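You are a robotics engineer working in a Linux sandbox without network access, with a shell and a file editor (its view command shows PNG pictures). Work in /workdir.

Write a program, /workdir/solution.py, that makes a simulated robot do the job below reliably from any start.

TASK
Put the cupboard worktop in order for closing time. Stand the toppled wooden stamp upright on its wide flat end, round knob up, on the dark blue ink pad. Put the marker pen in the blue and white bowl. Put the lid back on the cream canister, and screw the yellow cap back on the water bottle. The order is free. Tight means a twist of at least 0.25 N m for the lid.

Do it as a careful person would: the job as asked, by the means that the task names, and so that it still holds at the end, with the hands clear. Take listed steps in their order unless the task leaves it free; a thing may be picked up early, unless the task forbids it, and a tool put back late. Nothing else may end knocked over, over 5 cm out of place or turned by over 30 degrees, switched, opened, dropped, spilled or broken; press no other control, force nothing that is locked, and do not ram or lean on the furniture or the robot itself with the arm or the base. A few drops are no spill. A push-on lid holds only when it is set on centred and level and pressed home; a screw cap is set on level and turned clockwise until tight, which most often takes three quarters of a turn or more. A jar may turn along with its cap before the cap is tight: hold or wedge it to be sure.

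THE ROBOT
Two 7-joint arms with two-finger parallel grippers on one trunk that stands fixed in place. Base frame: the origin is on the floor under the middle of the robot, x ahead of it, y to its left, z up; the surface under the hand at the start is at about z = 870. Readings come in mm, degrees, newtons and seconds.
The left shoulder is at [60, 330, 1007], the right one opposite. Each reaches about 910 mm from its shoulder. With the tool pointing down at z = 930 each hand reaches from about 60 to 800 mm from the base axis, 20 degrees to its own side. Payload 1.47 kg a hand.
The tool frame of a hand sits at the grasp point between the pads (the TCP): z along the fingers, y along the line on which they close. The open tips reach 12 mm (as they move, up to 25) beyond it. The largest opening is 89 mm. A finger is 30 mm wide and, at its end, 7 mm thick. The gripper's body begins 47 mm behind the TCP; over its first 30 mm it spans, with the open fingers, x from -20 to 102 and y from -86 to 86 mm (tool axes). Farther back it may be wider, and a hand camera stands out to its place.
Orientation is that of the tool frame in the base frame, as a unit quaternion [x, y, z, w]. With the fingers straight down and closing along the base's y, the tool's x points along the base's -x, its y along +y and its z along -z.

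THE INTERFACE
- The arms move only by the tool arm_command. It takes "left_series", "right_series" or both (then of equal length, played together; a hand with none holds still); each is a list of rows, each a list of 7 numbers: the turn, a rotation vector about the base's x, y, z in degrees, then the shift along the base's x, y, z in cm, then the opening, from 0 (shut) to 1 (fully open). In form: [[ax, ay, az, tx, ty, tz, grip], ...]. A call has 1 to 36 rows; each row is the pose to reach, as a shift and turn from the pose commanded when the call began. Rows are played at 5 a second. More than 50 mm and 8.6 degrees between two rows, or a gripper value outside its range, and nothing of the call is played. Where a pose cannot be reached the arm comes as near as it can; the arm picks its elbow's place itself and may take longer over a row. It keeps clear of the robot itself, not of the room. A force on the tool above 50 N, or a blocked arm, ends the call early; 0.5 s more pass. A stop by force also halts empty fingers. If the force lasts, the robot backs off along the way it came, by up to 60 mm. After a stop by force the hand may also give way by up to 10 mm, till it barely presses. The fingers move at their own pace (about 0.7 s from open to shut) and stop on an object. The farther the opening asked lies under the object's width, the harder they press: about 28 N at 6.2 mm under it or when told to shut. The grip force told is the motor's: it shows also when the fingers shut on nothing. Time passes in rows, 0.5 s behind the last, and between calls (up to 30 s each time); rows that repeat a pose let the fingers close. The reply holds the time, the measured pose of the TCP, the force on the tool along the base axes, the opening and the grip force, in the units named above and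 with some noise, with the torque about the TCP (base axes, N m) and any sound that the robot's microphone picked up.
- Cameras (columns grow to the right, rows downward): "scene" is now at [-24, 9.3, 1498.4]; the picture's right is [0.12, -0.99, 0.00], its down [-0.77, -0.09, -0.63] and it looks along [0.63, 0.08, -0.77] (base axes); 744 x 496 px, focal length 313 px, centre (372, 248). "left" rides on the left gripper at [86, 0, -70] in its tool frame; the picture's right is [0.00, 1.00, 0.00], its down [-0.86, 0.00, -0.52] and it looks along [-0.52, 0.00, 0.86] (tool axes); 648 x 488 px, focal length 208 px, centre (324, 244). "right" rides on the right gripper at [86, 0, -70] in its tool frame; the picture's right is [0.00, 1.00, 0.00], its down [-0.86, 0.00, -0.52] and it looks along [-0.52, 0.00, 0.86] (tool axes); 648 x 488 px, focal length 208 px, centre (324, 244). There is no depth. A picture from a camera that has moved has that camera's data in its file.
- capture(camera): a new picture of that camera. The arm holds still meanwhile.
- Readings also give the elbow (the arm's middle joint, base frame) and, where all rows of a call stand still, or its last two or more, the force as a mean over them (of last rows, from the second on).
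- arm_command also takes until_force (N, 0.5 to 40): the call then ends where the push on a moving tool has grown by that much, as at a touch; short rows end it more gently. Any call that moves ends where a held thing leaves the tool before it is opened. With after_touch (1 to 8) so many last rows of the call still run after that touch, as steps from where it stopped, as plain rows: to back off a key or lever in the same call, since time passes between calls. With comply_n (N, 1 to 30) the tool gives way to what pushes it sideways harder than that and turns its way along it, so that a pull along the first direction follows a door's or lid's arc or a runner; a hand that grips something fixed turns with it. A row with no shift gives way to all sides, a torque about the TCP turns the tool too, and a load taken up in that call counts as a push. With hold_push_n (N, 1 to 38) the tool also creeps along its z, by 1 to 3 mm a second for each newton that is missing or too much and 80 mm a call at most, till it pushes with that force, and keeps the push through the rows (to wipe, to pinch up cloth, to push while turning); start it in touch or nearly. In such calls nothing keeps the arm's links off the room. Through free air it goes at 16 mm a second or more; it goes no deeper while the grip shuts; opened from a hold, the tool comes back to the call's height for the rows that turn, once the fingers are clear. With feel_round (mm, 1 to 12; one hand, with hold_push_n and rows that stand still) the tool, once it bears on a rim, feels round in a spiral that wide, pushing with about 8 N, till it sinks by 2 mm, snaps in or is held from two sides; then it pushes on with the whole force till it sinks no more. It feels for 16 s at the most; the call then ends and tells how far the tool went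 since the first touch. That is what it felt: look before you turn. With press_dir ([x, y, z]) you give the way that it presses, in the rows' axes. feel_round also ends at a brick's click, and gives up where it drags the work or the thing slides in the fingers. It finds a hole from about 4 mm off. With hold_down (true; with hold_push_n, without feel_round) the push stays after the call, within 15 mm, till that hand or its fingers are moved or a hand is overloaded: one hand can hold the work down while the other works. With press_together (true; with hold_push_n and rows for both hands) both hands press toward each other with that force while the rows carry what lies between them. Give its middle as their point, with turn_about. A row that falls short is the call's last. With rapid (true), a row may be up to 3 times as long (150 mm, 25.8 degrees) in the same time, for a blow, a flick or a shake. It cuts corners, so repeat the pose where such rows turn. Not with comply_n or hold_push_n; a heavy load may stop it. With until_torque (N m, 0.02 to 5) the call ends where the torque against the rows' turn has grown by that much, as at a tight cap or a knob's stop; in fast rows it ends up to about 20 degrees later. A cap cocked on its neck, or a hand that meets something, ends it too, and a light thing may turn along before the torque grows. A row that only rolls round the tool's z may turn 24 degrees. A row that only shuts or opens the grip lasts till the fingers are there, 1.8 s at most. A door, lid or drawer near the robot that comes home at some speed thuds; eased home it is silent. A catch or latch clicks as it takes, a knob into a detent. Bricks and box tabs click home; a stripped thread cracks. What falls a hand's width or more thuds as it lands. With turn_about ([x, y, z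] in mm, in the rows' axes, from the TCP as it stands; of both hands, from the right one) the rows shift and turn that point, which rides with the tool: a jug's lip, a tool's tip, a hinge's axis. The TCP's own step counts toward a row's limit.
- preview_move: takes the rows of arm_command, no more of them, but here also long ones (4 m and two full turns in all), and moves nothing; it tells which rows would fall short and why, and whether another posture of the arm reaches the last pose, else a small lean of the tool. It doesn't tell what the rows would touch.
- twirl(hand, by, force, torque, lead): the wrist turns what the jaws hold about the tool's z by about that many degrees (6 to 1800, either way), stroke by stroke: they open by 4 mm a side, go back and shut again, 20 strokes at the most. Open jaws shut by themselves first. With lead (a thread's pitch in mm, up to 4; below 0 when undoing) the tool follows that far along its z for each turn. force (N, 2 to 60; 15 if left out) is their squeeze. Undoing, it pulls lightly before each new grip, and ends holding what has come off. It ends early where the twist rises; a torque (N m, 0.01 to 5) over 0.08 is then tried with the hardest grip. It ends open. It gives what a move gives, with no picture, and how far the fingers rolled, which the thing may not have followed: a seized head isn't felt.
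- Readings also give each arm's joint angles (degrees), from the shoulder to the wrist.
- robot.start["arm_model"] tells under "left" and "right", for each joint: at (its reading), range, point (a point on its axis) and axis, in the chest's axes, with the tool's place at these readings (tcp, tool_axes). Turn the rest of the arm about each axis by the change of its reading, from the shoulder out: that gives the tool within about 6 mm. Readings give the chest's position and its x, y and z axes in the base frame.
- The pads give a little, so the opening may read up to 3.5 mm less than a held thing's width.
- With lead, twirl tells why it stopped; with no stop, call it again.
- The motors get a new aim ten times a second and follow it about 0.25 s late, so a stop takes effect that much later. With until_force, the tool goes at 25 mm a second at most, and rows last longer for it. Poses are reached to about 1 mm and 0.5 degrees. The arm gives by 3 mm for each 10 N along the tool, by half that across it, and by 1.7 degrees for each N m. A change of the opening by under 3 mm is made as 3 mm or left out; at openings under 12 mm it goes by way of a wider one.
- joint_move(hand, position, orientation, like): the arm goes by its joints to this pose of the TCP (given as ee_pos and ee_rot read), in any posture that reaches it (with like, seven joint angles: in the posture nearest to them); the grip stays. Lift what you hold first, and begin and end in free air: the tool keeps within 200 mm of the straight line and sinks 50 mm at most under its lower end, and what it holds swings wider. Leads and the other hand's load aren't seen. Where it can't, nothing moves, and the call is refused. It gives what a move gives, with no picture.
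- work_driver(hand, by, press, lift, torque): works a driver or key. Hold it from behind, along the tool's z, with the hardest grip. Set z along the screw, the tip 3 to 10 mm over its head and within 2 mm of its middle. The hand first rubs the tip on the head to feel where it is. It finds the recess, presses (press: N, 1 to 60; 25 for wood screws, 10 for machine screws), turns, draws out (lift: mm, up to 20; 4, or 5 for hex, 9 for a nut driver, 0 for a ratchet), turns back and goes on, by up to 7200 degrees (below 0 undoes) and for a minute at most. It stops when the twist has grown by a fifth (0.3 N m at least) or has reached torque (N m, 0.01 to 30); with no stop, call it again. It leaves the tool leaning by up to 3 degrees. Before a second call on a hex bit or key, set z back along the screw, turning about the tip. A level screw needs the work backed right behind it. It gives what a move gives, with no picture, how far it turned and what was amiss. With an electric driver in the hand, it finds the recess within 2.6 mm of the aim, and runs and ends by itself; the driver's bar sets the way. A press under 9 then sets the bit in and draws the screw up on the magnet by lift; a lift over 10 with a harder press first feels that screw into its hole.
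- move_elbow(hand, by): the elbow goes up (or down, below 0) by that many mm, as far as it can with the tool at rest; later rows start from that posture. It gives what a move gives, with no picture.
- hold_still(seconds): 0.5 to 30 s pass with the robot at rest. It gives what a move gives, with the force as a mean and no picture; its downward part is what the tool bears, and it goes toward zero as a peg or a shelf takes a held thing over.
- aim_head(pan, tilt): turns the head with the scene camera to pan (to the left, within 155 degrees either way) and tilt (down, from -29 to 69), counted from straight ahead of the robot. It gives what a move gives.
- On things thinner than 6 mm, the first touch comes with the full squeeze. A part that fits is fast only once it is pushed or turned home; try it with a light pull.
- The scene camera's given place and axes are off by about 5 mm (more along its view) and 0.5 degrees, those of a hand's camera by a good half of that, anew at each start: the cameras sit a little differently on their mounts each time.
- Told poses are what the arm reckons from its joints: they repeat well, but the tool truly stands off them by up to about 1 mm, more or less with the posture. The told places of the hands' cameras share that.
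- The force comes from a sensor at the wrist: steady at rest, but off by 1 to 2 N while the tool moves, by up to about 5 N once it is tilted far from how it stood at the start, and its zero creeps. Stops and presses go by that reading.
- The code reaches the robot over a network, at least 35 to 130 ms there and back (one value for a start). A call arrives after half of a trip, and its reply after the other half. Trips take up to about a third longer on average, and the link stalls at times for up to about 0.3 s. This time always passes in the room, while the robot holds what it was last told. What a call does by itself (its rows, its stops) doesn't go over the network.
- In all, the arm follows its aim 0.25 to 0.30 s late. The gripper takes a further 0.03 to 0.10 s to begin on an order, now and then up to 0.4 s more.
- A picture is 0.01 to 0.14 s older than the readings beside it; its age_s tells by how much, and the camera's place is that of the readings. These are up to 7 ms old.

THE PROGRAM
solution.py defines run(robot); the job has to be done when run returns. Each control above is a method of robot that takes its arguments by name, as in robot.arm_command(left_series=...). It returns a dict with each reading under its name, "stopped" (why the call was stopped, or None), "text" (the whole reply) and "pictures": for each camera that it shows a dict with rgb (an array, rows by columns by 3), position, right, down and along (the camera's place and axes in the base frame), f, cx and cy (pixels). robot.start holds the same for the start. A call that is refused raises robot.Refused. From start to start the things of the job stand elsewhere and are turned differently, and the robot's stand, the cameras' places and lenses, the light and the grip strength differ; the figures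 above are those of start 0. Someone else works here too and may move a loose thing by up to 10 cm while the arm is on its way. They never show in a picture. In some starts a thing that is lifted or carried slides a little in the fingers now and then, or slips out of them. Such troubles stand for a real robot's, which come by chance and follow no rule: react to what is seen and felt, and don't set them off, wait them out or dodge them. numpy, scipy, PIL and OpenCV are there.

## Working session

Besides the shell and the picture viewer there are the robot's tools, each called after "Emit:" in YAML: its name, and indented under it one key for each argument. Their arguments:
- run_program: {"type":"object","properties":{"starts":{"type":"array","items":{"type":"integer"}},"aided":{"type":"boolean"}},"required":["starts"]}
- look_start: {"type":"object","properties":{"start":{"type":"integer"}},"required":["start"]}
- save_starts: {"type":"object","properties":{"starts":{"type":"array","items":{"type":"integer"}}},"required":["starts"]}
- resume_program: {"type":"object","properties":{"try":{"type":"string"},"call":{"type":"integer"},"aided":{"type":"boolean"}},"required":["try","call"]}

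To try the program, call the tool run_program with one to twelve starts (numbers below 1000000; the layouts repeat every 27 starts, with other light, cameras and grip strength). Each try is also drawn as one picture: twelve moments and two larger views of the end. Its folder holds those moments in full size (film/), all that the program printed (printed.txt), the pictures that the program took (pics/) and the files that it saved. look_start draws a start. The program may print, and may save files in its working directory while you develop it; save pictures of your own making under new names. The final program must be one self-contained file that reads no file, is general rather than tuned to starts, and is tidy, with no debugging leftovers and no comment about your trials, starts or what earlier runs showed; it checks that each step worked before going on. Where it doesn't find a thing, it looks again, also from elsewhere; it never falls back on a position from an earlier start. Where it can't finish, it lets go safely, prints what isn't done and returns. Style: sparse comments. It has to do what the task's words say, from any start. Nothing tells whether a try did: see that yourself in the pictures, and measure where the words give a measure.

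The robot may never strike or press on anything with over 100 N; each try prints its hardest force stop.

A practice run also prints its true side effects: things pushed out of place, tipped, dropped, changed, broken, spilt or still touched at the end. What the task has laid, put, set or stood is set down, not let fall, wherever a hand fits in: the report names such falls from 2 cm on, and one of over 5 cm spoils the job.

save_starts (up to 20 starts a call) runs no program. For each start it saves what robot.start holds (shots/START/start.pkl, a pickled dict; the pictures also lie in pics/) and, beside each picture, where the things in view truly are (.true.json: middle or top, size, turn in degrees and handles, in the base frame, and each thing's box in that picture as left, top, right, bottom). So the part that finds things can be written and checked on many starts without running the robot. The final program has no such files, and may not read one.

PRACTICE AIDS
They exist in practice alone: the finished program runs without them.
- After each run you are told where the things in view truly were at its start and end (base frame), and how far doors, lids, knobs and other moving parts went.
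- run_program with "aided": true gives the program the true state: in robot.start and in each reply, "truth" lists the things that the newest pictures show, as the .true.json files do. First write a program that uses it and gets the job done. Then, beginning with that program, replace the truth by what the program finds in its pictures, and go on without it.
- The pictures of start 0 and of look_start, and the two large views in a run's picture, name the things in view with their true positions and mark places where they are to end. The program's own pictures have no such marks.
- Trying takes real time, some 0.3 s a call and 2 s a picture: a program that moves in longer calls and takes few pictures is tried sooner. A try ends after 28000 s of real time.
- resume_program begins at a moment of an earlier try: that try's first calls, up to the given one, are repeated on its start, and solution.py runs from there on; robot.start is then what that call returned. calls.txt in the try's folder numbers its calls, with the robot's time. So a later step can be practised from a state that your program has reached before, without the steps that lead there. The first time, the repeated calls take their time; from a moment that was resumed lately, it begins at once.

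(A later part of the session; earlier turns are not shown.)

Emit:
run_program:
  starts: [200,201,202,203,204,205,206,207,208,209,210,211]
  aided: false

```text
start 200: the program ran to its end; ended at 320 s after 167 calls; force stops 0; side effects: none; picture: runs/035_start200/film.png
truly, at the start (base frame, mm): rubber stamp middle [397.0, 257.0, 886.0], turned 142.0 degrees; ink pad middle [395.0, 185.0, 876.0], turned -159.0 degrees; water bottle middle [511.0, -27.0, 976.0], turned 25.0 degrees; canister middle [477.0, -393.0, 937.0], turned -82.0 degrees; marker pen middle [350.0, -159.0, 879.0], turned -65.0 degrees; cereal bowl middle [735.0, -190.0, 904.0], turned -87.0 degrees; spray bottle trigger middle [670.0, 190.0, 1095.0], turned to -0.0 degrees (shut 0.0, open 20.0); lid middle [350.0, -17.0, 876.0], turned 90.0 degrees; roll of bin bags middle [494.0, 230.0, 896.0], turned 90.0 degrees; sev crumb middle [344.0, 270.0, 872.0], turned 149.0 degrees; sev crumb middle [319.0, 268.0, 872.0], turned 180.0 degrees; spray bottle middle [670.0, 154.0, 1005.0], turned -90.0 degrees; sev crumb middle [320.0, 293.0, 872.0], turned -114.0 degrees
truly, at the end (base frame, mm): rubber stamp middle [396.0, 186.0, 922.0], turned -160.0 degrees; ink pad middle [395.0, 185.0, 876.0], turned -159.0 degrees; water bottle middle [508.0, -27.0, 976.0], turned 26.0 degrees; canister middle [478.0, -393.0, 937.0], turned -82.0 degrees; marker pen middle [745.0, -210.0, 919.0], turned -61.0 degrees; cereal bowl middle [735.0, -190.0, 904.0], turned -87.0 degrees; lid middle [478.0, -393.0, 1012.0], turned 75.0 degrees; spray bottle trigger middle [670.0, 190.0, 1095.0], turned to -0.0 degrees (shut 0.0, open 20.0); microfibre cloth middle [449.0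, 521.0, 873.0], its own corners [[623.0, 361.0, 873.0], [608.0, 684.0, 873.0], [285.0, 675.0, 874.0], [300.0, 352.0, 873.0]], 100% lying open; roll of bin bags middle [494.0, 230.0, 896.0], turned 90.0 degrees; lid middle [508.0, -27.0, 1080.0], turned -174.0 degrees
truly, parts that move: spray bottle trigger turns from 0 (shut) to 20 (open) degrees: -0 at the start, -0 to -0 on the way, -0 at the end; right store cupboard door turns from 0 (shut) to 108 (open) degrees: 0 at the start, 0 to 0 on the way, 0 at the end

start 201: the program ran to its end; ended at 553 s after 293 calls; force stops 0; side effects: water/cap on the floor; picture: runs/035_start201/film.png
truly, at the start (base frame, mm): rubber stamp middle [419.0, 315.0, 886.0], turned 100.0 degrees; ink pad middle [511.0, 150.0, 876.0], turned -167.0 degrees; water bottle middle [635.0, 263.0, 976.0], turned -113.0 degrees; canister middle [382.0, -114.0, 937.0], turned 111.0 degrees; marker pen middle [405.0, -7.0, 879.0], turned -168.0 degrees; cereal bowl middle [752.0, 64.0, 904.0], turned 69.0 degrees; lid middle [400.0, 77.0, 876.0], turned 90.0 degrees; lid middle [620.0, -123.0, 892.0], turned 90.0 degrees; sev crumb middle [369.0, 368.0, 872.0], turned 180.0 degrees; spray bottle trigger middle [720.0, 284.0, 1095.0], turned to -0.0 degrees (shut 0.0, open 20.0); sev crumb middle [393.0, 370.0, 872.0], turned 149.0 degrees
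truly, at the end (base frame, mm): rubber stamp middle [510.0, 152.0, 922.0], turned 23.0 degrees; ink pad middle [511.0, 150.0, 876.0], turned -167.0 degrees; water bottle middle [637.0, 264.0, 976.0], turned -119.0 degrees; canister middle [382.0, -110.0, 937.0], turned 111.0 degrees; marker pen middle [757.0, 54.0, 924.0], turned 105.0 degrees; cereal bowl middle [752.0, 64.0, 904.0], turned 69.0 degrees; spray bottle trigger middle [720.0, 284.0, 1095.0], turned to -0.0 degrees (shut 0.0, open 20.0); roll of bin bags middle [544.0, 330.0, 896.0], turned 90.0 degrees; lid middle [382.0, -110.0, 1013.0], turned 89.0 degrees; microfibre cloth middle [478.0, 598.0, 873.0], its own corners [[650.0, 438.0, 873.0], [637.0, 761.0, 873.0], [313.0, 750.0, 874.0], [331.0, 431.0, 873.0]], 100% lying open
truly, parts that move: spray bottle trigger turns from 0 (shut) to 20 (open) degrees: -0 at the start, -0 to -0 on the way, -0 at the end; right store cupboard door turns from 0 (shut) to 108 (open) degrees: 0 at the start, 0 to 0 on the way, 0 at the end
Trouble: the cap slipped out of the fingers.
Trouble: the fingers did not get round the cap.
Trouble: the right hand was stopped: stopped in row 3 (right hand): the arm was blocked (forearm on something outside); the commanded pose is now the measured one.
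Trouble: the fingers did not get round the bottle.
Trouble: the fingers did not get round the cap.
Not done: the cap is not tight on the bottle.

start 202: the program ran to its end; ended at 328 s after 164 calls; force stops 0; side effects: none; picture: runs/035_start202/film.png
truly, at the start (base frame, mm): rubber stamp middle [419.0, 215.0, 886.0], turned 100.0 degrees; ink pad middle [410.0, 81.0, 876.0], turned 91.0 degrees; water bottle middle [578.0, -11.0, 976.0], turned -115.0 degrees; canister middle [447.0, -387.0, 937.0], turned 88.0 degrees; marker pen middle [452.0, -168.0, 879.0], turned 93.0 degrees; cereal bowl middle [726.0, -62.0, 904.0], turned 9.0 degrees; lid middle [400.0, -14.0, 876.0], turned 90.0 degrees; spray bottle trigger middle [720.0, 192.0, 1095.0], turned to -0.0 degrees (shut 0.0, open 20.0); roll of bin bags middle [544.0, 230.0, 896.0], turned 90.0 degrees; spray bottle middle [720.0, 156.0, 1005.0], turned -90.0 degrees
truly, at the end (base frame, mm): rubber stamp middle [411.0, 81.0, 922.0], turned 0.0 degrees; ink pad middle [410.0, 81.0, 876.0], turned 91.0 degrees; water bottle middle [578.0, -12.0, 976.0], turned -113.0 degrees; canister middle [448.0, -387.0, 937.0], turned 88.0 degrees; marker pen middle [736.0, -42.0, 919.0], turned -120.0 degrees; cereal bowl middle [726.0, -62.0, 904.0], turned 9.0 degrees; lid middle [448.0, -387.0, 1013.0], turned 75.0 degrees; spray bottle trigger middle [720.0, 192.0, 1095.0], turned to -0.0 degrees (shut 0.0, open 20.0); microfibre cloth middle [499.0, 521.0, 873.0], its own corners [[673.0, 361.0, 873.0], [658.0, 684.0, 873.0], [335.0, 675.0, 874.0], [350.0, 352.0, 873.0]], 100% lying open; roll of bin bags middle [544.0, 230.0, 896.0], turned 90.0 degrees
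truly, parts that move: spray bottle trigger turns from 0 (shut) to 20 (open) degrees: -0 at the start, -0 to -0 on the way, -0 at the end; right store cupboard door turns from 0 (shut) to 108 (open) degrees: 0 at the start, 0 to 0 on the way, 0 at the end

start 203: the program ran to its end; ended at 304 s after 156 calls; force stops 0; side effects: none; picture: runs/035_start203/film.png
truly, at the start (base frame, mm): rubber stamp middle [369.0, 265.0, 886.0], turned 100.0 degrees; ink pad middle [362.0, 188.0, 876.0], turned -77.0 degrees; water bottle middle [443.0, 31.0, 976.0], turned -56.0 degrees; canister middle [299.0, -108.0, 937.0], turned 163.0 degrees; marker pen middle [538.0, 15.0, 879.0], turned -111.0 degrees; cereal bowl middle [697.0, 17.0, 904.0], turned -168.0 degrees; spray bottle trigger middle [670.0, 249.0, 1095.0], turned to -0.0 degrees (shut 0.0, open 20.0); lid middle [350.0, 43.0, 876.0], turned 90.0 degrees; lid middle [570.0, -157.0, 892.0], turned 90.0 degrees; roll of bin bags middle [494.0, 280.0, 896.0], turned 90.0 degrees; sev crumb middle [344.0, 320.0, 872.0], turned 149.0 degrees; sev crumb middle [320.0, 317.0, 872.0], turned 180.0 degrees; spray bottle middle [670.0, 213.0, 1005.0], turned -90.0 degrees
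truly, at the end (base frame, mm): rubber stamp middle [362.0, 188.0, 922.0], turned -177.0 degrees; ink pad middle [362.0, 188.0, 876.0], turned -77.0 degrees; water bottle middle [443.0, 31.0, 976.0], turned -56.0 degrees; canister middle [299.0, -108.0, 937.0], turned 163.0 degrees; marker pen middle [699.0, 8.0, 925.0], turned 91.0 degrees; cereal bowl middle [697.0, 17.0, 904.0], turned -168.0 degrees; spray bottle trigger middle [670.0, 249.0, 1095.0], turned to -0.0 degrees (shut 0.0, open 20.0); roll of bin bags middle [494.0, 280.0, 896.0], turned 90.0 degrees; lid middle [299.0, -107.0, 1014.0], turned 105.0 degrees; microfibre cloth middle [449.0, 571.0, 873.0], its own corners [[623.0, 410.0, 873.0], [608.0, 734.0, 873.0], [285.0, 725.0, 874.0], [300.0, 402.0, 873.0]], 100% lying open; lid middle [443.0, 31.0, 1080.0], turned -38.0 degrees; spray bottle middle [670.0, 213.0, 1005.0], turned -90.0 degrees
truly, parts that move: spray bottle trigger turns from 0 (shut) to 20 (open) degrees: -0 at the start, -0 to -0 on the way, -0 at the end; right store cupboard door turns from 0 (shut) to 108 (open) degrees: 0 at the start, 0 to 0 on the way, 0 at the end

start 204: the program ran to its end; ended at 326 s after 165 calls; force stops 0; side effects: none; picture: runs/035_start204/film.png
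truly, at the start (base frame, mm): rubber stamp middle [369.0, 315.0, 886.0], turned 100.0 degrees; ink pad middle [312.0, -1.0, 876.0], turned 82.0 degrees; water bottle middle [422.0, 143.0, 976.0], turned 80.0 degrees; canister middle [441.0, -248.0, 937.0], turned -50.0 degrees; marker pen middle [299.0, -169.0, 879.0], turned 118.0 degrees; cereal bowl middle [747.0, -10.0, 904.0], turned 122.0 degrees; lid middle [383.0, 0.0, 876.0], turned 90.0 degrees
truly, at the end (base frame, mm): rubber stamp middle [327.0, 85.0, 922.0], turned -3.0 degrees; ink pad middle [326.0, 87.0, 876.0], turned 86.0 degrees; water bottle middle [422.0, 143.0, 976.0], turned 80.0 degrees; canister middle [441.0, -247.0, 937.0], turned -49.0 degrees; marker pen middle [755.0, 11.0, 918.0], turned -119.0 degrees; cereal bowl middle [747.0, -10.0, 904.0], turned 122.0 degrees; lid middle [441.0, -247.0, 1013.0], turned 90.0 degrees; lid middle [422.0, 143.0, 1080.0], turned -67.0 degrees; roll of bin bags middle [494.0, 330.0, 896.0], turned 90.0 degrees; spray bottle trigger middle [703.0, 207.0, 1095.0], turned to -0.0 degrees (shut 0.0, open 20.0); microfibre cloth middle [449.0, 621.0, 873.0], its own corners [[623.0, 460.0, 873.0], [608.0, 784.0, 873.0], [285.0, 775.0, 874.0], [300.0, 452.0, 873.0]], 100% lying open
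truly, parts that move: spray bottle trigger turns from 0 (shut) to 20 (open) degrees: -0 at the start, -0 to -0 on the way, -0 at the end; right store cupboard door turns from 0 (shut) to 108 (open) degrees: 0 at the start, 0 to 0 on the way, 0 at the end

start 205: the program ran to its end; ended at 411 s after 209 calls; force stops 0; side effects: none; picture: runs/035_start205/film.png
truly, at the start (base frame, mm): rubber stamp middle [360.0, 277.0, 886.0], turned 102.0 degrees; ink pad middle [373.0, 204.0, 876.0], turned -46.0 degrees; water bottle middle [368.0, -99.0, 976.0], turned 132.0 degrees; canister middle [330.0, -330.0, 937.0], turned 33.0 degrees; marker pen middle [435.0, 40.0, 879.0], turned -94.0 degrees; cereal bowl middle [661.0, 14.0, 904.0], turned -46.0 degrees; lid middle [350.0, 22.0, 876.0], turned 90.0 degrees; spray bottle trigger middle [670.0, 228.0, 1095.0], turned to -0.0 degrees (shut 0.0, open 20.0)
truly, at the end (base frame, mm): rubber stamp middle [372.0, 204.0, 922.0], turned -56.0 degrees; ink pad middle [373.0, 204.0, 876.0], turned -46.0 degrees; water bottle middle [368.0, -99.0, 976.0], turned 129.0 degrees; canister middle [330.0, -330.0, 937.0], turned 33.0 degrees; marker pen middle [672.0, -5.0, 919.0], turned 117.0 degrees; cereal bowl middle [661.0, 14.0, 904.0], turned -46.0 degrees; lid middle [331.0, -330.0, 1014.0], turned 75.0 degrees; spray bottle trigger middle [670.0, 228.0, 1095.0], turned to -0.0 degrees (shut 0.0, open 20.0); lid middle [368.0, -99.0, 1080.0], turned 149.0 degrees; roll of bin bags middle [494.0, 280.0, 896.0], turned 90.0 degrees; microfibre cloth middle [449.0, 571.0, 873.0], its own corners [[623.0, 411.0, 873.0], [608.0, 734.0, 873.0], [285.0, 725.0, 874.0], [300.0, 402.0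, 873.0]], 100% lying open
truly, parts that move: spray bottle trigger turns from 0 (shut) to 20 (open) degrees: -0 at the start, -0 to -0 on the way, -0 at the end; right store cupboard door turns from 0 (shut) to 108 (open) degrees: 0 at the start, 0 to 0 on the way, 0 at the end
Trouble: the stamp slipped out of the fingers.
Trouble: the stamp slipped out of the fingers.

start 206: the program ran to its end; ended at 382 s after 182 calls; force stops 0; side effects: none; picture: runs/035_start206/film.png
truly, at the start (base frame, mm): rubber stamp middle [369.0, 265.0, 886.0], turned 100.0 degrees; ink pad middle [550.0, 82.0, 876.0], turned -28.0 degrees; water bottle middle [411.0, 49.0, 976.0], turned 150.0 degrees; canister middle [388.0, -318.0, 937.0], turned -122.0 degrees; marker pen middle [531.0, -102.0, 879.0], turned 5.0 degrees; cereal bowl middle [732.0, -134.0, 904.0], turned -58.0 degrees; spray bottle trigger middle [670.0, 77.0, 1095.0], turned to -0.0 degrees (shut 0.0, open 20.0); lid middle [350.0, -130.0, 876.0], turned 90.0 degrees; roll of bin bags middle [494.0, 280.0, 896.0], turned 90.0 degrees; spray bottle middle [670.0, 41.0, 1005.0], turned -90.0 degrees; sev crumb middle [344.0, 320.0, 872.0], turned 149.0 degrees; sev crumb middle [320.0, 317.0, 872.0], turned 180.0 degrees
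truly, at the end (base frame, mm): rubber stamp middle [549.0, 83.0, 922.0], turned -8.0 degrees; ink pad middle [550.0, 82.0, 876.0], turned -28.0 degrees; water bottle middle [411.0, 49.0, 976.0], turned 151.0 degrees; canister middle [389.0, -316.0, 937.0], turned -123.0 degrees; marker pen middle [745.0, -115.0, 919.0], turned 61.0 degrees; cereal bowl middle [732.0, -134.0, 904.0], turned -58.0 degrees; lid middle [389.0, -316.0, 1013.0], turned 105.0 degrees; roll of bin bags middle [494.0, 280.0, 896.0], turned 90.0 degrees; lid middle [411.0, 49.0, 1080.0], turned 172.0 degrees; microfibre cloth middle [449.0, 571.0, 873.0], its own corners [[623.0, 410.0, 873.0], [608.0, 734.0, 873.0], [285.0, 725.0, 874.0], [300.0, 402.0, 873.0]], 100% lying open
truly, parts that move: spray bottle trigger turns from 0 (shut) to 20 (open) degrees: -0 at the start, -0 to -0 on the way, -0 at the end; right store cupboard door turns from 0 (shut) to 108 (open) degrees: 0 at the start, 0 to 0 on the way, 0 at the end
Trouble: the fingers did not get round the pen.

start 207: the program ran to its end; ended at 316 s after 158 calls; force stops 0; side effects: none; picture: runs/035_start207/film.png
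truly, at the start (base frame, mm): rubber stamp middle [369.0, 265.0, 886.0], turned 100.0 degrees; ink pad middle [390.0, 148.0, 876.0], turned 100.0 degrees; water bottle middle [480.0, -26.0, 976.0], turned 159.0 degrees; canister middle [413.0, -316.0, 937.0], turned -160.0 degrees; marker pen middle [298.0, -117.0, 879.0], turned -52.0 degrees; cereal bowl middle [725.0, -70.0, 904.0], turned -4.0 degrees; lid middle [350.0, 0.0, 876.0], turned 90.0 degrees; spray bottle trigger middle [670.0, 207.0, 1095.0], turned to -0.0 degrees (shut 0.0, open 20.0)
truly, at the end (base frame, mm): rubber stamp middle [390.0, 148.0, 922.0], turned -20.0 degrees; ink pad middle [390.0, 148.0, 876.0], turned 100.0 degrees; water bottle middle [480.0, -26.0, 976.0], turned 158.0 degrees; canister middle [413.0, -316.0, 937.0], turned -159.0 degrees; marker pen middle [738.0, -53.0, 919.0], turned 59.0 degrees; cereal bowl middle [725.0, -70.0, 904.0], turned -4.0 degrees; lid middle [413.0, -316.0, 1013.0], turned 75.0 degrees; spray bottle trigger middle [670.0, 207.0, 1095.0], turned to -0.0 degrees (shut 0.0, open 20.0); roll of bin bags middle [494.0, 280.0, 896.0], turned 90.0 degrees; microfibre cloth middle [449.0, 571.0, 873.0], its own corners [[623.0, 410.0, 873.0], [608.0, 734.0, 873.0], [285.0, 725.0, 874.0], [300.0, 402.0, 873.0]], 100% lying open; lid middle [480.0, -26.0, 1080.0], turned -144.0 degrees
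truly, parts that move: spray bottle trigger turns from 0 (shut) to 20 (open) degrees: -0 at the start, -0 to -0 on the way, -0 at the end; right store cupboard door turns from 0 (shut) to 108 (open) degrees: 0 at the start, 0 to 0 on the way, 0 at the end

start 208: the program ran to its end; ended at 306 s after 159 calls; force stops 0; side effects: none; picture: runs/035_start208/film.png
truly, at the start (base frame, mm): rubber stamp middle [319.0, 265.0, 886.0], turned 100.0 degrees; ink pad middle [560.0, 180.0, 876.0], turned -60.0 degrees; water bottle middle [401.0, 120.0, 976.0], turned -96.0 degrees; canister middle [282.0, -247.0, 937.0], turned 117.0 degrees; marker pen middle [469.0, -231.0, 879.0], turned -168.0 degrees; cereal bowl middle [564.0, -39.0, 904.0], turned -65.0 degrees; lid middle [394.0, -50.0, 876.0], turned 90.0 degrees; roll of bin bags middle [444.0, 280.0, 896.0], turned 90.0 degrees; spray bottle trigger middle [714.0, 157.0, 1095.0], turned to -0.0 degrees (shut 0.0, open 20.0)
truly, at the end (base frame, mm): rubber stamp middle [560.0, 181.0, 922.0], turned 159.0 degrees; ink pad middle [560.0, 180.0, 876.0], turned -60.0 degrees; water bottle middle [401.0, 120.0, 976.0], turned -96.0 degrees; canister middle [282.0, -247.0, 937.0], turned 117.0 degrees; marker pen middle [582.0, -27.0, 919.0], turned -149.0 degrees; cereal bowl middle [564.0, -39.0, 904.0], turned -65.0 degrees; lid middle [282.0, -247.0, 1013.0], turned 105.0 degrees; lid middle [401.0, 120.0, 1080.0], turned -163.0 degrees; roll of bin bags middle [444.0, 280.0, 896.0], turned 90.0 degrees; microfibre cloth middle [399.0, 571.0, 873.0], its own corners [[573.0, 410.0, 873.0], [558.0, 734.0, 873.0], [235.0, 725.0, 874.0], [250.0, 402.0, 873.0]], 100%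 lying open; spray bottle trigger middle [714.0, 157.0, 1095.0], turned to -0.0 degrees (shut 0.0, open 20.0)
truly, parts that move: spray bottle trigger turns from 0 (shut) to 20 (open) degrees: -0 at the start, -0 to -0 on the way, -0 at the end; right store cupboard door turns from 0 (shut) to 108 (open) degrees: 0 at the start, 0 to 0 on the way, 0 at the end

start 209: the program ran to its end; ended at 381 s after 187 calls; force stops 0; side effects: none; picture: runs/035_start209/film.png
truly, at the start (base frame, mm): rubber stamp middle [419.0, 315.0, 886.0], turned 100.0 degrees; ink pad middle [352.0, 197.0, 876.0], turned -45.0 degrees; water bottle middle [461.0, 36.0, 976.0], turned 128.0 degrees; canister middle [413.0, -200.0, 937.0], turned -90.0 degrees; marker pen middle [323.0, -192.0, 879.0], turned 78.0 degrees; cereal bowl middle [804.0, -52.0, 904.0], turned 131.0 degrees; spray bottle trigger middle [673.0, 207.0, 1095.0], turned to -0.0 degrees (shut 0.0, open 20.0); lid middle [353.0, 0.0, 876.0], turned 90.0 degrees; spray bottle middle [673.0, 171.0, 1005.0], turned -90.0 degrees; roll of bin bags middle [544.0, 330.0, 896.0], turned 90.0 degrees
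truly, at the end (base frame, mm): rubber stamp middle [352.0, 197.0, 922.0], turned -46.0 degrees; ink pad middle [352.0, 197.0, 876.0], turned -45.0 degrees; water bottle middle [460.0, 37.0, 976.0], turned 125.0 degrees; canister middle [413.0, -200.0, 937.0], turned -90.0 degrees; marker pen middle [816.0, -32.0, 920.0], turned 60.0 degrees; cereal bowl middle [804.0, -52.0, 904.0], turned 131.0 degrees; lid middle [413.0, -200.0, 1014.0], turned 90.0 degrees; spray bottle trigger middle [673.0, 207.0, 1095.0], turned to -0.0 degrees (shut 0.0, open 20.0); sev crumb middle [370.0, 393.0, 872.0], turned -114.0 degrees; roll of bin bags middle [544.0, 330.0, 896.0], turned 90.0 degrees; lid middle [460.0, 37.0, 1080.0], turned -59.0 degrees
truly, parts that move: spray bottle trigger turns from 0 (shut) to 20 (open) degrees: -0 at the start, -0 to -0 on the way, -0 at the end; right store cupboard door turns from 0 (shut) to 108 (open) degrees: 0 at the start, 0 to 0 on the way, 0 at the end
Trouble: the stamp slipped out of the fingers.

start 210: the program ran to its end; ended at 318 s after 161 calls; force stops 0; side effects: none; picture: runs/035_start210/film.png
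truly, at the start (base frame, mm): rubber stamp middle [369.0, 315.0, 886.0], turned 100.0 degrees; ink pad middle [286.0, 231.0, 876.0], turned 106.0 degrees; water bottle middle [408.0, 165.0, 976.0], turned 63.0 degrees; canister middle [320.0, -251.0, 937.0], turned -176.0 degrees; marker pen middle [373.0, -75.0, 879.0], turned -97.0 degrees; cereal bowl middle [708.0, -59.0, 904.0], turned 139.0 degrees; lid middle [532.0, -200.0, 892.0], turned 90.0 degrees; lid middle [312.0, 0.0, 876.0], turned 90.0 degrees; spray bottle trigger middle [632.0, 207.0, 1095.0], turned to -0.0 degrees (shut 0.0, open 20.0)
truly, at the end (base frame, mm): rubber stamp middle [285.0, 234.0, 922.0], turned 176.0 degrees; ink pad middle [286.0, 231.0, 876.0], turned 106.0 degrees; water bottle middle [407.0, 165.0, 976.0], turned 63.0 degrees; canister middle [320.0, -251.0, 937.0], turned -176.0 degrees; marker pen middle [721.0, -41.0, 919.0], turned 59.0 degrees; cereal bowl middle [708.0, -59.0, 904.0], turned 139.0 degrees; lid middle [407.0, 165.0, 1080.0], turned 33.0 degrees; lid middle [320.0, -251.0, 1013.0], turned 105.0 degrees; spray bottle trigger middle [632.0, 207.0, 1095.0], turned to -0.0 degrees (shut 0.0, open 20.0); roll of bin bags middle [494.0, 330.0, 896.0], turned 90.0 degrees; sev crumb middle [319.0, 368.0, 872.0], turned 180.0 degrees; microfibre cloth middle [449.0, 621.0, 873.0], its own corners [[623.0, 461.0, 873.0], [608.0, 784.0, 873.0], [285.0, 775.0, 874.0], [300.0, 452.0, 873.0]], 100% lying open; spray bottle middle [632.0, 171.0, 1005.0], turned -90.0 degrees
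truly, parts that move: spray bottle trigger turns from 0 (shut) to 20 (open) degrees: -0 at the start, -0 to -0 on the way, -0 at the end; right store cupboard door turns from 0 (shut) to 108 (open) degrees: 0 at the start, 0 to 0 on the way, 0 at the end

start 211: the program ran to its end; ended at 348 s after 179 calls; force stops 0; side effects: none; picture: runs/035_start211/film.png
truly, at the start (base frame, mm): rubber stamp middle [421.0, 328.0, 886.0], turned 81.0 degrees; ink pad middle [323.0, 280.0, 876.0], turned 176.0 degrees; water bottle middle [495.0, 67.0, 976.0], turned -85.0 degrees; canister middle [435.0, -260.0, 937.0], turned 80.0 degrees; marker pen middle [356.0, -121.0, 879.0], turned -21.0 degrees; cereal bowl middle [716.0, -56.0, 904.0], turned -43.0 degrees; spray bottle trigger middle [670.0, 166.0, 1095.0], turned to -0.0 degrees (shut 0.0, open 20.0); lid middle [350.0, -41.0, 876.0], turned 90.0 degrees; spray bottle middle [670.0, 130.0, 1005.0], turned -90.0 degrees; roll of bin bags middle [494.0, 330.0, 896.0], turned 90.0 degrees; sev crumb middle [344.0, 370.0, 872.0], turned 149.0 degrees
truly, at the end (base frame, mm): rubber stamp middle [324.0, 280.0, 922.0], turned 6.0 degrees; ink pad middle [323.0, 280.0, 876.0], turned 176.0 degrees; water bottle middle [495.0, 67.0, 976.0], turned -85.0 degrees; canister middle [436.0, -260.0, 937.0], turned 80.0 degrees; marker pen middle [731.0, -35.0, 920.0], turned 60.0 degrees; cereal bowl middle [716.0, -56.0, 904.0], turned -43.0 degrees; lid middle [436.0, -259.0, 1014.0], turned 90.0 degrees; roll of bin bags middle [494.0, 330.0, 896.0], turned 90.0 degrees; spray bottle trigger middle [670.0, 166.0, 1095.0], turned to -0.0 degrees (shut 0.0, open 20.0); sev crumb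 middle [349.0, 391.0, 872.0], turned -117.0 degrees; lid middle [495.0, 67.0, 1080.0], turned 172.0 degrees; sev crumb middle [344.0, 370.0, 872.0], turned 149.0 degrees; sev crumb middle [320.0, 393.0, 872.0], turned -114.0 degrees; sev crumb middle [316.0, 417.0, 872.0], turned 147.0 degrees; microfibre cloth middle [449.0, 621.0, 873.0], its own corners [[623.0, 460.0, 873.0], [608.0, 784.0, 873.0], [285.0, 775.0, 874.0], [300.0, 452.0, 873.0]], 100% lying open
truly, parts that move: spray bottle trigger turns from 0 (shut) to 20 (open) degrees: -0 at the start, -0 to -0 on the way, -0 at the end; right store cupboard door turns from 0 (shut) to 108 (open) degrees: 0 at the start, 0 to 0 on the way, 0 at the end
Trouble: no free way to the stamp.
```

View /workdir/runs/035_start201/film.png

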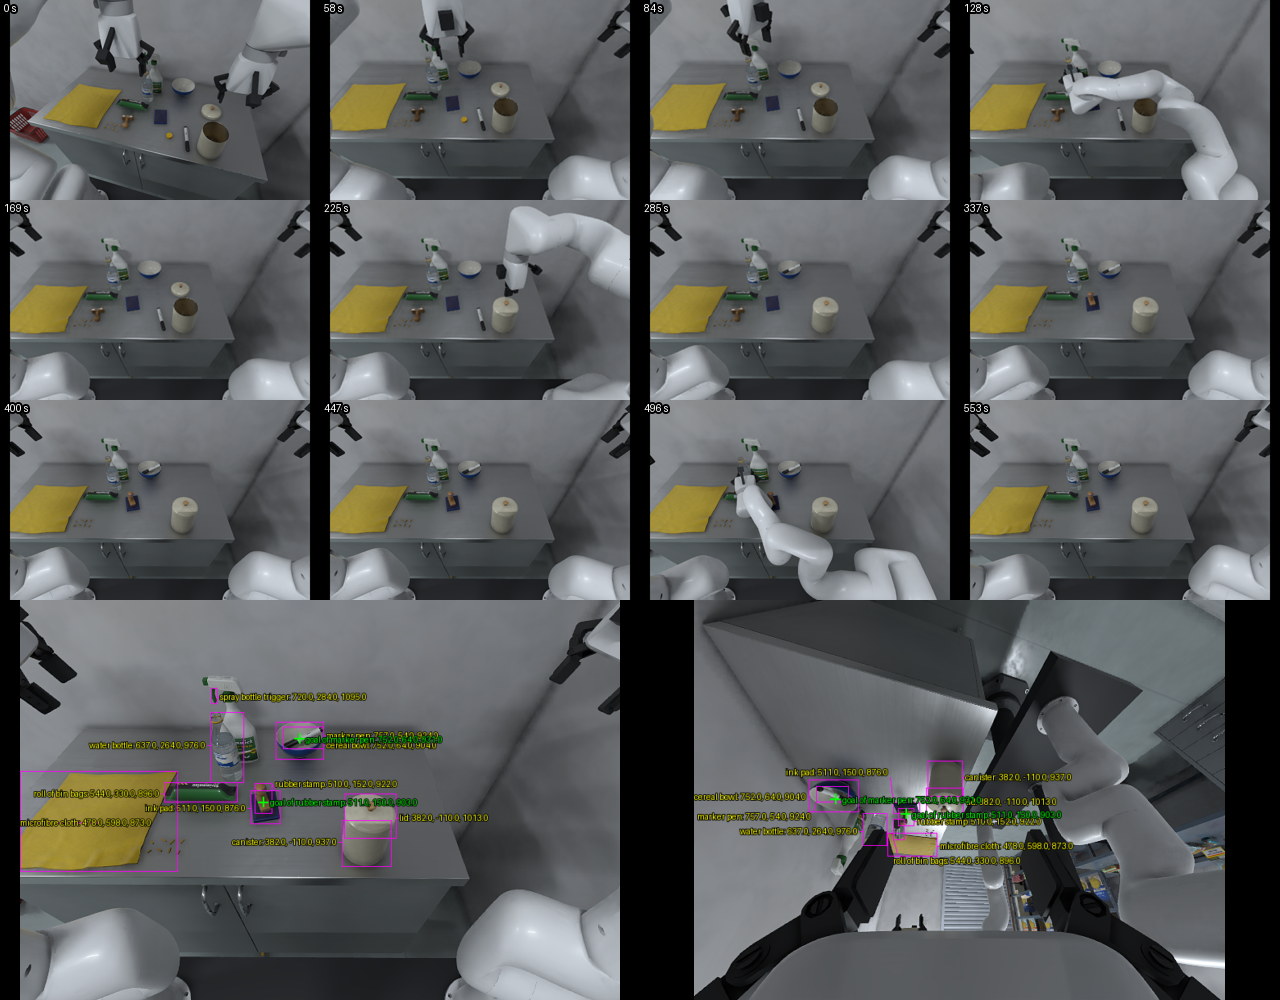

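```bash
cd /workdir && ls runs/035_start201 runs/035_start201/pics | head -150; cat dev/tl.sh; cat dev/log.py; head -c 1500 runs/035_start201/calls.txt
```

```text
runs/035_start201:
calls.txt
film
film.png
pics
printed.txt
solution.py

runs/035_start201/pics:
000_left.json
000_left.png
000_right.json
000_right.png
000_scene.json
000_scene.png
009_scene.json
009_scene.png
010_left.json
010_left.png
011_right.json
011_right.png
015_left.json
015_left.png
021_right.json
021_right.png
026_left.json
026_left.png
027_scene.json
027_scene.png
029_left.json
029_left.png
035_left.json
035_left.png
042_scene.json
042_scene.png
043_left.json
043_left.png
044_right.json
044_right.png
047_left.json
047_left.png
054_right.json
054_right.png
060_right.json
060_right.png
061_scene.json
061_scene.png
063_right.json
063_right.png
067_right.json
067_right.png
073_left.json
073_left.png
074_scene.json
074_scene.png
076_left.json
076_left.png
091_scene.json
091_scene.png
092_left.json
092_left.png
093_right.json
093_right.png
096_left.json
096_left.png
102_right.json
102_right.png
107_right.json
107_right.png
108_scene.json
108_scene.png
110_right.json
110_right.png
116_right.json
116_right.png
119_right.json
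119_right.png
120_scene.json
120_scene.png
121_right.json
121_right.png
128_right.json
128_right.png
138_scene.json
138_scene.png
139_left.json
139_left.png
140_right.json
140_right.png
143_left.json
143_left.png
144_scene.json
144_scene.png
146_left.json
146_left.png
151_left.json
151_left.png
155_left.json
155_left.png
156_scene.json
156_scene.png
158_left.json
158_left.png
161_left.json
161_left.png
164_left.json
164_left.png
168_scene.json
168_scene.png
169_left.json
169_left.png
170_right.json
170_right.png
174_right.json
174_right.png
175_scene.json
175_scene.png
177_right.json
177_right.png
182_right.json
182_right.png
186_right.json
186_right.png
187_scene.json
187_scene.png
189_right.json
189_right.png
199_scene.json
199_scene.png
200_left.json
200_left.png
201_right.json
201_right.png
204_left.json
204_left.png
209_right.json
209_right.png
213_scene.json
213_scene.png
214_left.json
214_left.png
215_right.json
215_right.png
217_right.json
217_right.png
218_scene.json
218_scene.png
220_right.json
220_right.png
223_right.json
#!/bin/bash
# compact timeline: tl.sh RUN [from to]
python3 /workdir/dev/lv.py runs/$1 t $2 $3 | grep -v "> park\|capture" | sed 's/stopped in row [0-9]* ([a-z]* hand): //; s/the force on the tool changed by as much as was asked.*; the[^{]*/TOUCH /; s/arm_com //; s/until_force/uf/; s/, / /g' | cut -c1-${W:-150}


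# ---- development logging (not part of the final program)
import pickle as _pk, traceback as _tb, time as _tm
_real_run = run
_LOG = []
def _ev(kind, **kw): _LOG.append(dict(kind=kind, **kw))
def _plain(x):
    if isinstance(x, Pose): return ("pose", x.p.copy(), x.R.copy())
    if isinstance(x, Load): return ("load", x.name, _plain(x.grasp), x.width)
    if isinstance(x, dict): return {k: _plain(v) for k, v in x.items()}
    if isinstance(x, np.ndarray): return x.copy()
    return x
def _wrap(cls, name):
    inner = getattr(cls, name)
    def outer(self, *a, **k):
        _ev("in", fn=name, args=[x for x in a if isinstance(x, (str, int, float))])
        try:
            return inner(self, *a, **k)
        except Trouble as t:
            _ev("trouble", fn=name, text=str(t)); raise
        finally:
            _ev("out", fn=name, args=[x for x in a if isinstance(x, (str, int, float))], at=_plain(self.at), loads=_plain(self.loads), mounts=_plain(self.mounts))
    setattr(cls, name, outer)
for _n in ("survey", "refresh", "locate", "measure_load", "get_ready", "close_on", "park", "approach", "take", "cap_bottle", "lid_canister", "put_pen_away", "stand_stamp", "recover", "choose_capping", "put_down", "take_stock", "screw_cap", "set_cap_on", "turn_cap_over", "cap_is_over_neck", "confirm"):
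    if hasattr(Tidier, _n): _wrap(Tidier, _n)
_call = Worker.call
def _logged(self, control, **a):
    r = _call(self, control, **a)
    rec = {k: v for k, v in r.items() if k != "pictures"}
    pics = {c: {**p, "rgb": cv2.imencode(".png", p["rgb"])[1]} for c, p in (r.get("pictures") or {}).items()}
    _ev("call", control=control, args={k: (v[-1], len(v)) if k.endswith("series") else v for k, v in a.items()}, reply=rec, pics=pics,
        state={k: v for k, v in self.state.items() if k.startswith(("left", "right"))}, cpu=_tm.process_time(),
        at=_plain(self.at), loads=_plain(self.loads), mounts=_plain(self.mounts))
    return r
Worker.call = _logged
def run(robot):
    _ev("start", state={k: v for k, v in robot.start.items()})
    try:
        _real_run(robot)
    except Exception:
        print(_tb.format_exc()[-1500:])
    finally:
        _pk.dump(_LOG, open("log.pkl", "wb"))
1 4.5 s aim_head
2 9.4 s joint_move
3 10.2 s arm_command
4 11.2 s arm_command
5 16.1 s joint_move
6 16.8 s arm_command
7 16.9 s capture
8 17.0 s capture
9 17.1 s capture
10 23.3 s arm_command
11 24.5 s arm_command
12 24.5 s capture
13 25.8 s arm_command
14 28.2 s arm_command
15 30.8 s arm_command
16 32.0 s arm_command
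17 32.0 s capture
18 33.3 s arm_command
19 35.7 s arm_command
20 58.1 s arm_command
21 58.1 s capture
22 58.2 s capture
23 61.8 s arm_command
24 61.8 s capture
25 62.9 s arm_command
26 67.0 s arm_command
27 68.4 s arm_command
28 70.2 s arm_command
29 70.3 s capture
30 73.6 s arm_command
31 75.2 s arm_command
32 76.2 s arm_command
33 79.4 s arm_command
34 79.4 s capture
35 79.5 s capture
36 79.6 s capture
37 82.0 s arm_command
38 83.2 s arm_command
39 83.2 s capture
40 84.4 s arm_command
41 86.8 s arm_command
42 91.6 s arm_command
43 92.8 s arm_command
44 92.8 s capture
45 94.1 s arm_command
46 98.3 s arm_command
47 110.5 s arm_command
48 110.5 s capture
49 110.6 s capture
50 112.9 s arm_command
51 112.9 s capture
52 114.0 s arm_command
53 117.5 s arm_command
54 117.6 s capture
55 121.2 s arm_command
56 122.2 s arm_command
57 123.5 s arm_command
58 128.4 s arm_command
59 128.5 s capture
60 128.6 s capture
61 132.0 s arm_command
62 132.1 s capture
63 133.1 s arm_command
64 137.3 s arm_command
65 139.2 s arm_command
66 140.6 s arm_command
67 142.8 s arm_command
68 145.2 s arm_command
69 146.8 s arm_command
70 148.1 s arm_command
71 151.3 s arm_command
72 153.1 s ar
```

```bash
cd /workdir && ls runs/035_start201/pics/*.png | xargs -n1 basename | tr '\n' ' '; echo; awk '{printf "%s:%s:%s  ", $1,$2,$4}' runs/035_start201/calls.txt | sed 's/arm_command/A/g; s/capture/C/g; s/joint_move/J/g' | fold -w 220; python3 - <<'E'
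import cv2, numpy as np
d='runs/035_start201/pics/'
names=['029_left','035_left','042_scene','047_left','074_scene','076_left']
ims=[]
for n in names:
    im=cv2.imread(d+n+'.png'); im=cv2.resize(im,(648,488)); cv2.putText(im,n,(5,20),0,0.7,(0,255,255),2); ims.append(im)
cv2.imwrite('/tmp/m.png',np.vstack([np.hstack(ims[:3]),np.hstack(ims[3:])]))
E
```

```text
000_left.png 000_right.png 000_scene.png 009_scene.png 010_left.png 011_right.png 015_left.png 021_right.png 026_left.png 027_scene.png 029_left.png 035_left.png 042_scene.png 043_left.png 044_right.png 047_left.png 054_right.png 060_right.png 061_scene.png 063_right.png 067_right.png 073_left.png 074_scene.png 076_left.png 091_scene.png 092_left.png 093_right.png 096_left.png 102_right.png 107_right.png 108_scene.png 110_right.png 116_right.png 119_right.png 120_scene.png 121_right.png 128_right.png 138_scene.png 139_left.png 140_right.png 143_left.png 144_scene.png 146_left.png 151_left.png 155_left.png 156_scene.png 158_left.png 161_left.png 164_left.png 168_scene.png 169_left.png 170_right.png 174_right.png 175_scene.png 177_right.png 182_right.png 186_right.png 187_scene.png 189_right.png 199_scene.png 200_left.png 201_right.png 204_left.png 209_right.png 213_scene.png 214_left.png 215_right.png 217_right.png 218_scene.png 220_right.png 223_right.png 237_scene.png 238_left.png 239_right.png 242_left.png 247_right.png 252_right.png 253_scene.png 255_right.png 258_right.png 264_scene.png 265_left.png 266_right.png 269_left.png 274_right.png 279_right.png 280_scene.png 282_right.png 285_right.png 292_left.png 293_scene.png 295_left.png 314_scene.png 315_left.png 316_right.png 319_left.png 324_right.png 
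1:4.5:aim_head  2:9.4:J  3:10.2:A  4:11.2:A  5:16.1:J  6:16.8:A  7:16.9:C  8:17.0:C  9:17.1:C  10:23.3:A  11:24.5:A  12:24.5:C  13:25.8:A  14:28.2:A  15:30.8:A  16:32.0:A  17:32.0:C  18:33.3:A  19:35.7:A  20:58.1:A  21:5
8.1:C  22:58.2:C  23:61.8:A  24:61.8:C  25:62.9:A  26:67.0:A  27:68.4:A  28:70.2:A  29:70.3:C  30:73.6:A  31:75.2:A  32:76.2:A  33:79.4:A  34:79.4:C  35:79.5:C  36:79.6:C  37:82.0:A  38:83.2:A  39:83.2:C  40:84.4:A  41:8
6.8:A  42:91.6:A  43:92.8:A  44:92.8:C  45:94.1:A  46:98.3:A  47:110.5:A  48:110.5:C  49:110.6:C  50:112.9:A  51:112.9:C  52:114.0:A  53:117.5:A  54:117.6:C  55:121.2:A  56:122.2:A  57:123.5:A  58:128.4:A  59:128.5:C  60
:128.6:C  61:132.0:A  62:132.1:C  63:133.1:A  64:137.3:A  65:139.2:A  66:140.6:A  67:142.8:A  68:145.2:A  69:146.8:A  70:148.1:A  71:151.3:A  72:153.1:A  73:157.4:A  74:157.5:C  75:157.6:C  76:157.7:C  77:162.4:A  78:163
.6:A  79:163.6:C  80:164.9:A  81:169.5:A  82:171.9:A  83:173.3:A  84:173.3:C  85:174.6:A  86:176.7:A  87:184.6:A  88:184.7:C  89:184.8:C  90:188.6:A  91:188.7:C  92:189.7:A  93:193.9:A  94:195.2:A  95:196.8:A  96:196.8:C
  97:199.3:A  98:201.8:A  99:201.9:C  100:202.0:C  101:202.1:C  102:205.8:A  103:206.7:A  104:210.4:A  105:211.6:A  106:213.3:A  107:213.4:C  108:214.8:A  109:216.3:A  110:219.0:A  111:222.0:A  112:224.0:A  113:225.2:A  
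114:227.0:A  115:229.4:A  116:229.4:C  117:229.5:C  118:229.6:C  119:247.9:A  120:248.0:C  121:248.1:C  122:251.8:A  123:251.8:C  124:252.9:A  125:257.3:A  126:258.5:A  127:260.0:A  128:260.1:C  129:263.2:A  130:266.4:A 
 131:266.5:C  132:266.6:C  133:268.0:A  134:268.1:C  135:269.2:A  136:274.2:A  137:274.2:C  138:275.4:A  139:277.4:A  140:277.4:C  141:280.0:A  142:284.9:A  143:285.0:C  144:285.1:C  145:285.1:C  146:300.7:J  147:301.8:A
  148:301.8:C  149:301.9:C  150:305.5:A  151:305.5:C  152:306.6:A  153:310.9:A  154:312.6:A  155:314.2:A  156:314.2:C  157:316.0:A  158:319.8:A  159:319.8:C  160:319.9:C  161:321.4:A  162:321.4:C  163:322.4:A  164:324.6:
A  165:326.7:A  166:328.0:A  167:330.4:A  168:332.8:A  169:336.8:J  170:337.8:A  171:337.8:C  172:337.9:C  173:338.0:C  174:342.8:A  175:344.0:A  176:344.0:C  177:345.3:A  178:349.9:A  179:352.2:A  180:353.6:A  181:353.7
:C  182:354.9:A  183:357.1:A  184:361.2:C  185:361.3:C  186:361.4:C  187:367.6:A  188:367.6:C  189:367.9:C  190:370.1:A  191:370.2:C  192:371.2:A  193:375.0:A  194:375.0:C  195:378.7:A  196:380.5:A  197:381.5:A  198:383.
3:A  199:384.4:A  200:386.2:A  201:387.7:A  202:389.1:A  203:390.6:A  204:393.6:A  205:396.0:A  206:400.4:A  207:400.4:C  208:400.5:C  209:400.6:C  210:403.1:A  211:404.5:A  212:404.5:C  213:405.8:A  214:408.1:A  215:410
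.8:A  216:412.3:A  217:412.4:C  218:413.6:A  219:415.8:A  220:426.6:A  221:426.6:C  222:426.7:C  223:429.2:A  224:429.2:C  225:430.3:A  226:434.0:A  227:434.1:C  228:437.6:A  229:438.6:A  230:440.1:A  231:442.2:A  232:44
6.6:A  233:446.6:C  234:446.7:C  235:446.8:C  236:449.2:A  237:450.6:A  238:450.7:C  239:451.9:A  240:454.1:A  241:458.1:J  242:458.9:A  243:458.9:C  244:462.8:J  245:463.6:A  246:474.7:A  247:474.8:C  248:474.9:C  249:4
77.1:A  250:477.2:C  251:478.2:A  252:481.9:A  253:482.0:C  254:485.6:A  255:487.5:A  256:488.4:A  257:490.2:A  258:491.6:A  259:495.7:A  260:495.7:C  261:495.8:C  262:499.3:A  263:499.3:C  264:500.4:A  265:504.5:A  266:
505.5:A  267:506.5:A  268:507.4:A  269:509.6:A  270:510.9:A  271:513.1:A  272:515.6:A  273:517.9:A  274:518.9:A  275:520.6:A  276:522.1:A  277:523.5:A  278:526.4:A  279:528.2:A  280:532.8:A  281:532.9:C  282:533.0:C  283
:533.0:C  284:538.2:A  285:539.4:A  286:539.5:C  287:540.7:A  288:545.7:A  289:548.1:A  290:549.3:A  291:549.3:C  292:550.6:A  293:552.9:A  
```

View /tmp/m.png

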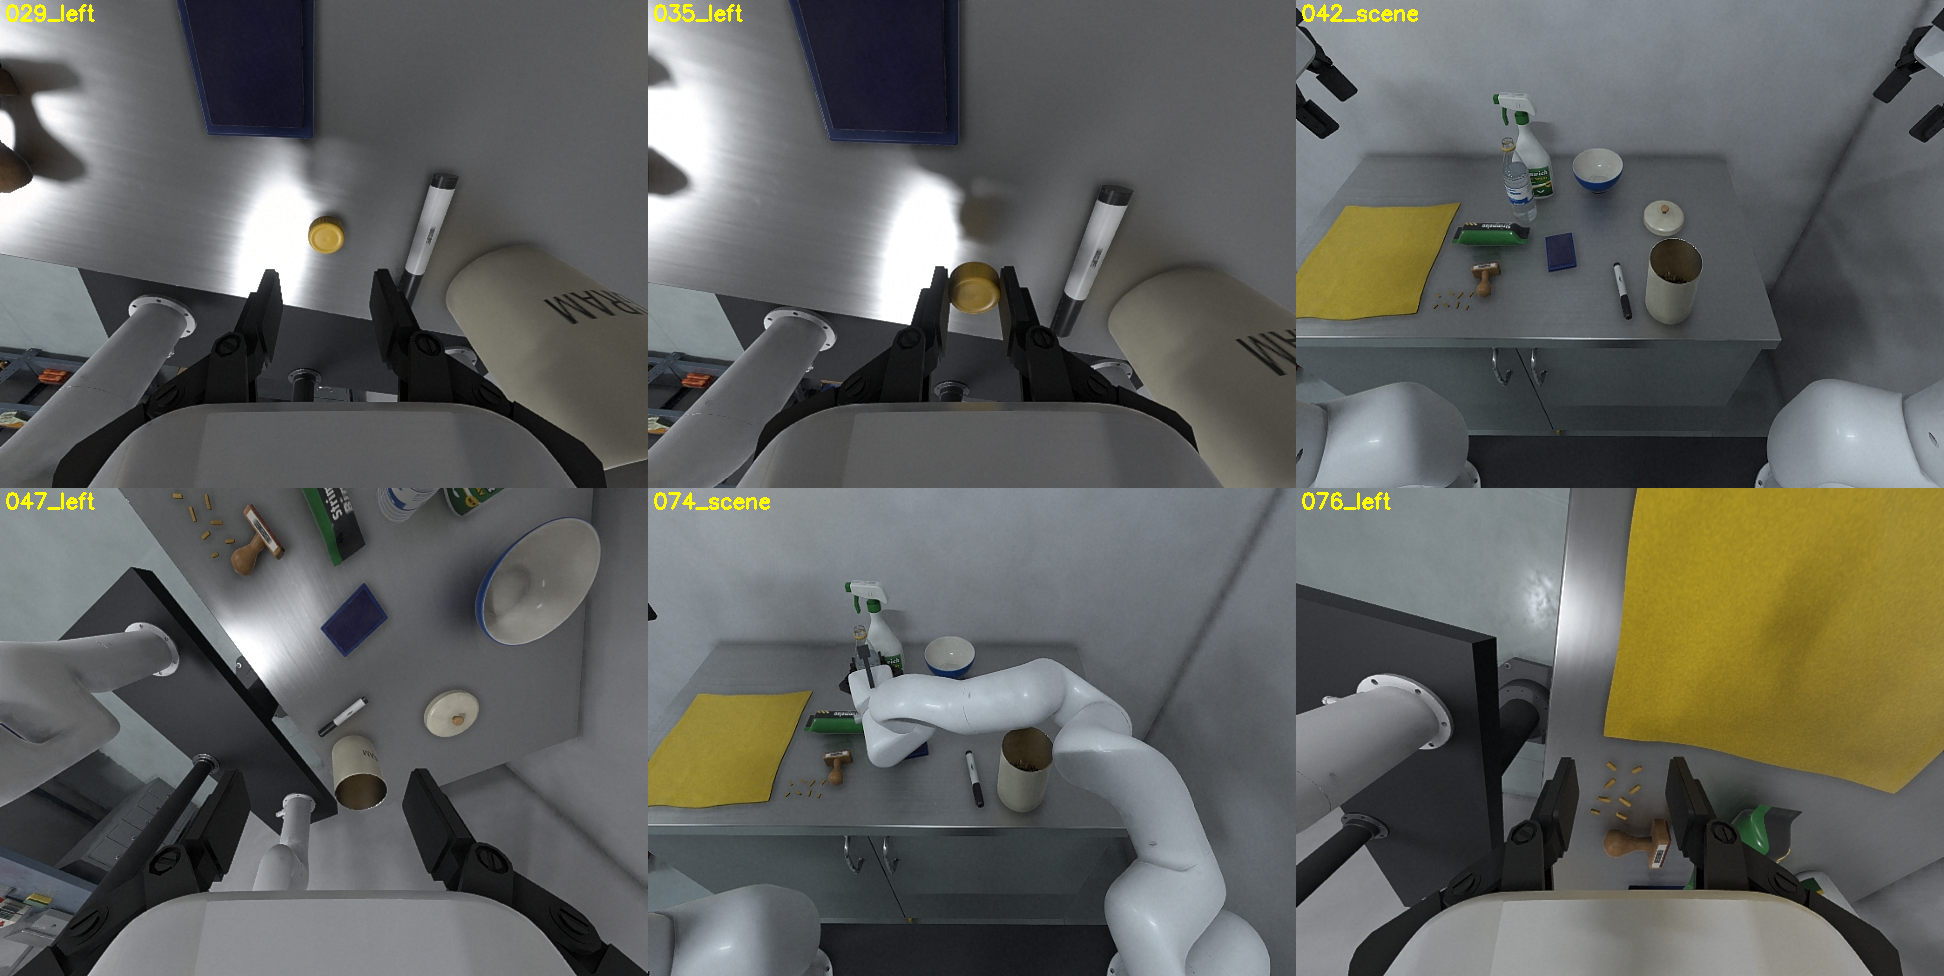

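```bash
cd /workdir && python3 - <<'E'
import cv2, numpy as np, json
d='runs/035_start201/pics/'
names=['218_scene','220_right','223_right','237_scene','253_scene','258_right']
ims=[]
for n in names:
    im=cv2.imread(d+n+'.png'); im=cv2.resize(im,(648,488)); cv2.putText(im,n,(5,20),0,0.7,(0,255,255),2); ims.append(im)
cv2.imwrite('/tmp/m.png',np.vstack([np.hstack(ims[:3]),np.hstack(ims[3:])]))
print(open(d+'223_right.json').read())
E
ls runs/035_start201/film; cat dev/mkres.py; ls dev
```

```text
{"position": [567.5, 246.6, 1123.1], "right": [0.224, -0.9746, 0.0012], "down": [-0.5028, -0.1167, -0.8564], "along": [0.8349, 0.1912, -0.5162], "f": 207.7, "cx": 324.0, "cy": 244.0, "age_s": 0.034}
00_0s.png
01_58s.png
02_84s.png
03_128s.png
04_169s.png
05_225s.png
06_285s.png
07_337s.png
08_400s.png
09_447s.png
10_496s.png
11_553s.png
"""mkres.py RUN CALL placed,.. [code] -> /tmp/res.py, an extra that restores the state (dev only)"""
from rs import *
import base64
L=load(sys.argv[1]); n=int(sys.argv[2]); e=[x for x in L if x['kind']=='call'][n-1]
st={k:v for k,v in L[0]['state'].items() if k not in('pictures','truth')}; st['pictures']={c:{'position':p['position']} for c,p in L[0]['state']['pictures'].items()}
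blob=base64.b64encode(pickle.dumps((st,e['state'],e['at'],e['loads'],e['mounts']))).decode()
code=sys.argv[4] if len(sys.argv)>4 else 't.get_ready=t.take_stock; t.tidy(); print(t.placed)'
open('/tmp/res.py','w').write(f'''
def _real_run(robot):
    import base64
    st,state,at,loads,mounts=_pk.loads(base64.b64decode("{blob}"))
    _LOG[0]["state"]=st
    class Rb: start=st
    t=Tidier(Rb); t.robot=robot; t.state.update(state); t.mounts=mounts; t.sightings=dict.fromkeys(HANDS,1)
    t.at={{k:Pose(v[1],v[2]) for k,v in at.items()}}; t.aims={{h:t.tool(h) for h in HANDS}}; t.wall=t.at["bowl"].p[0]+75
    t.grips={{h:t.opening(h) for h in HANDS}}
    t.placed=set({[x for x in sys.argv[3].split(',') if x]!r})
    exec({code!r},globals(),locals())
''')
ba.py
base.py
build.sh
cc.py
chk.py
cs.py
cu.py
cv.py
e1.py
e2.py
e3.py
ed.py
ehead.py
fg.py
flip.py
geo.py
hollow.py
kin.py
lay.py
log.py
lq.py
lv.py
mkcases.py
mkres.py
mont.py
mv.py
ortho.py
pb.py
pp.sh
pr.py
pt.py
pv.py
rc.py
rect.py
rf.py
rg.py
ring.py
rl.py
rs.py
sl.py
st.py
summ.py
sv.py
tl.sh
unused.py
vl.py
vt.py
x1.py
x2.py
x3.py
x4.py
x5.py
```

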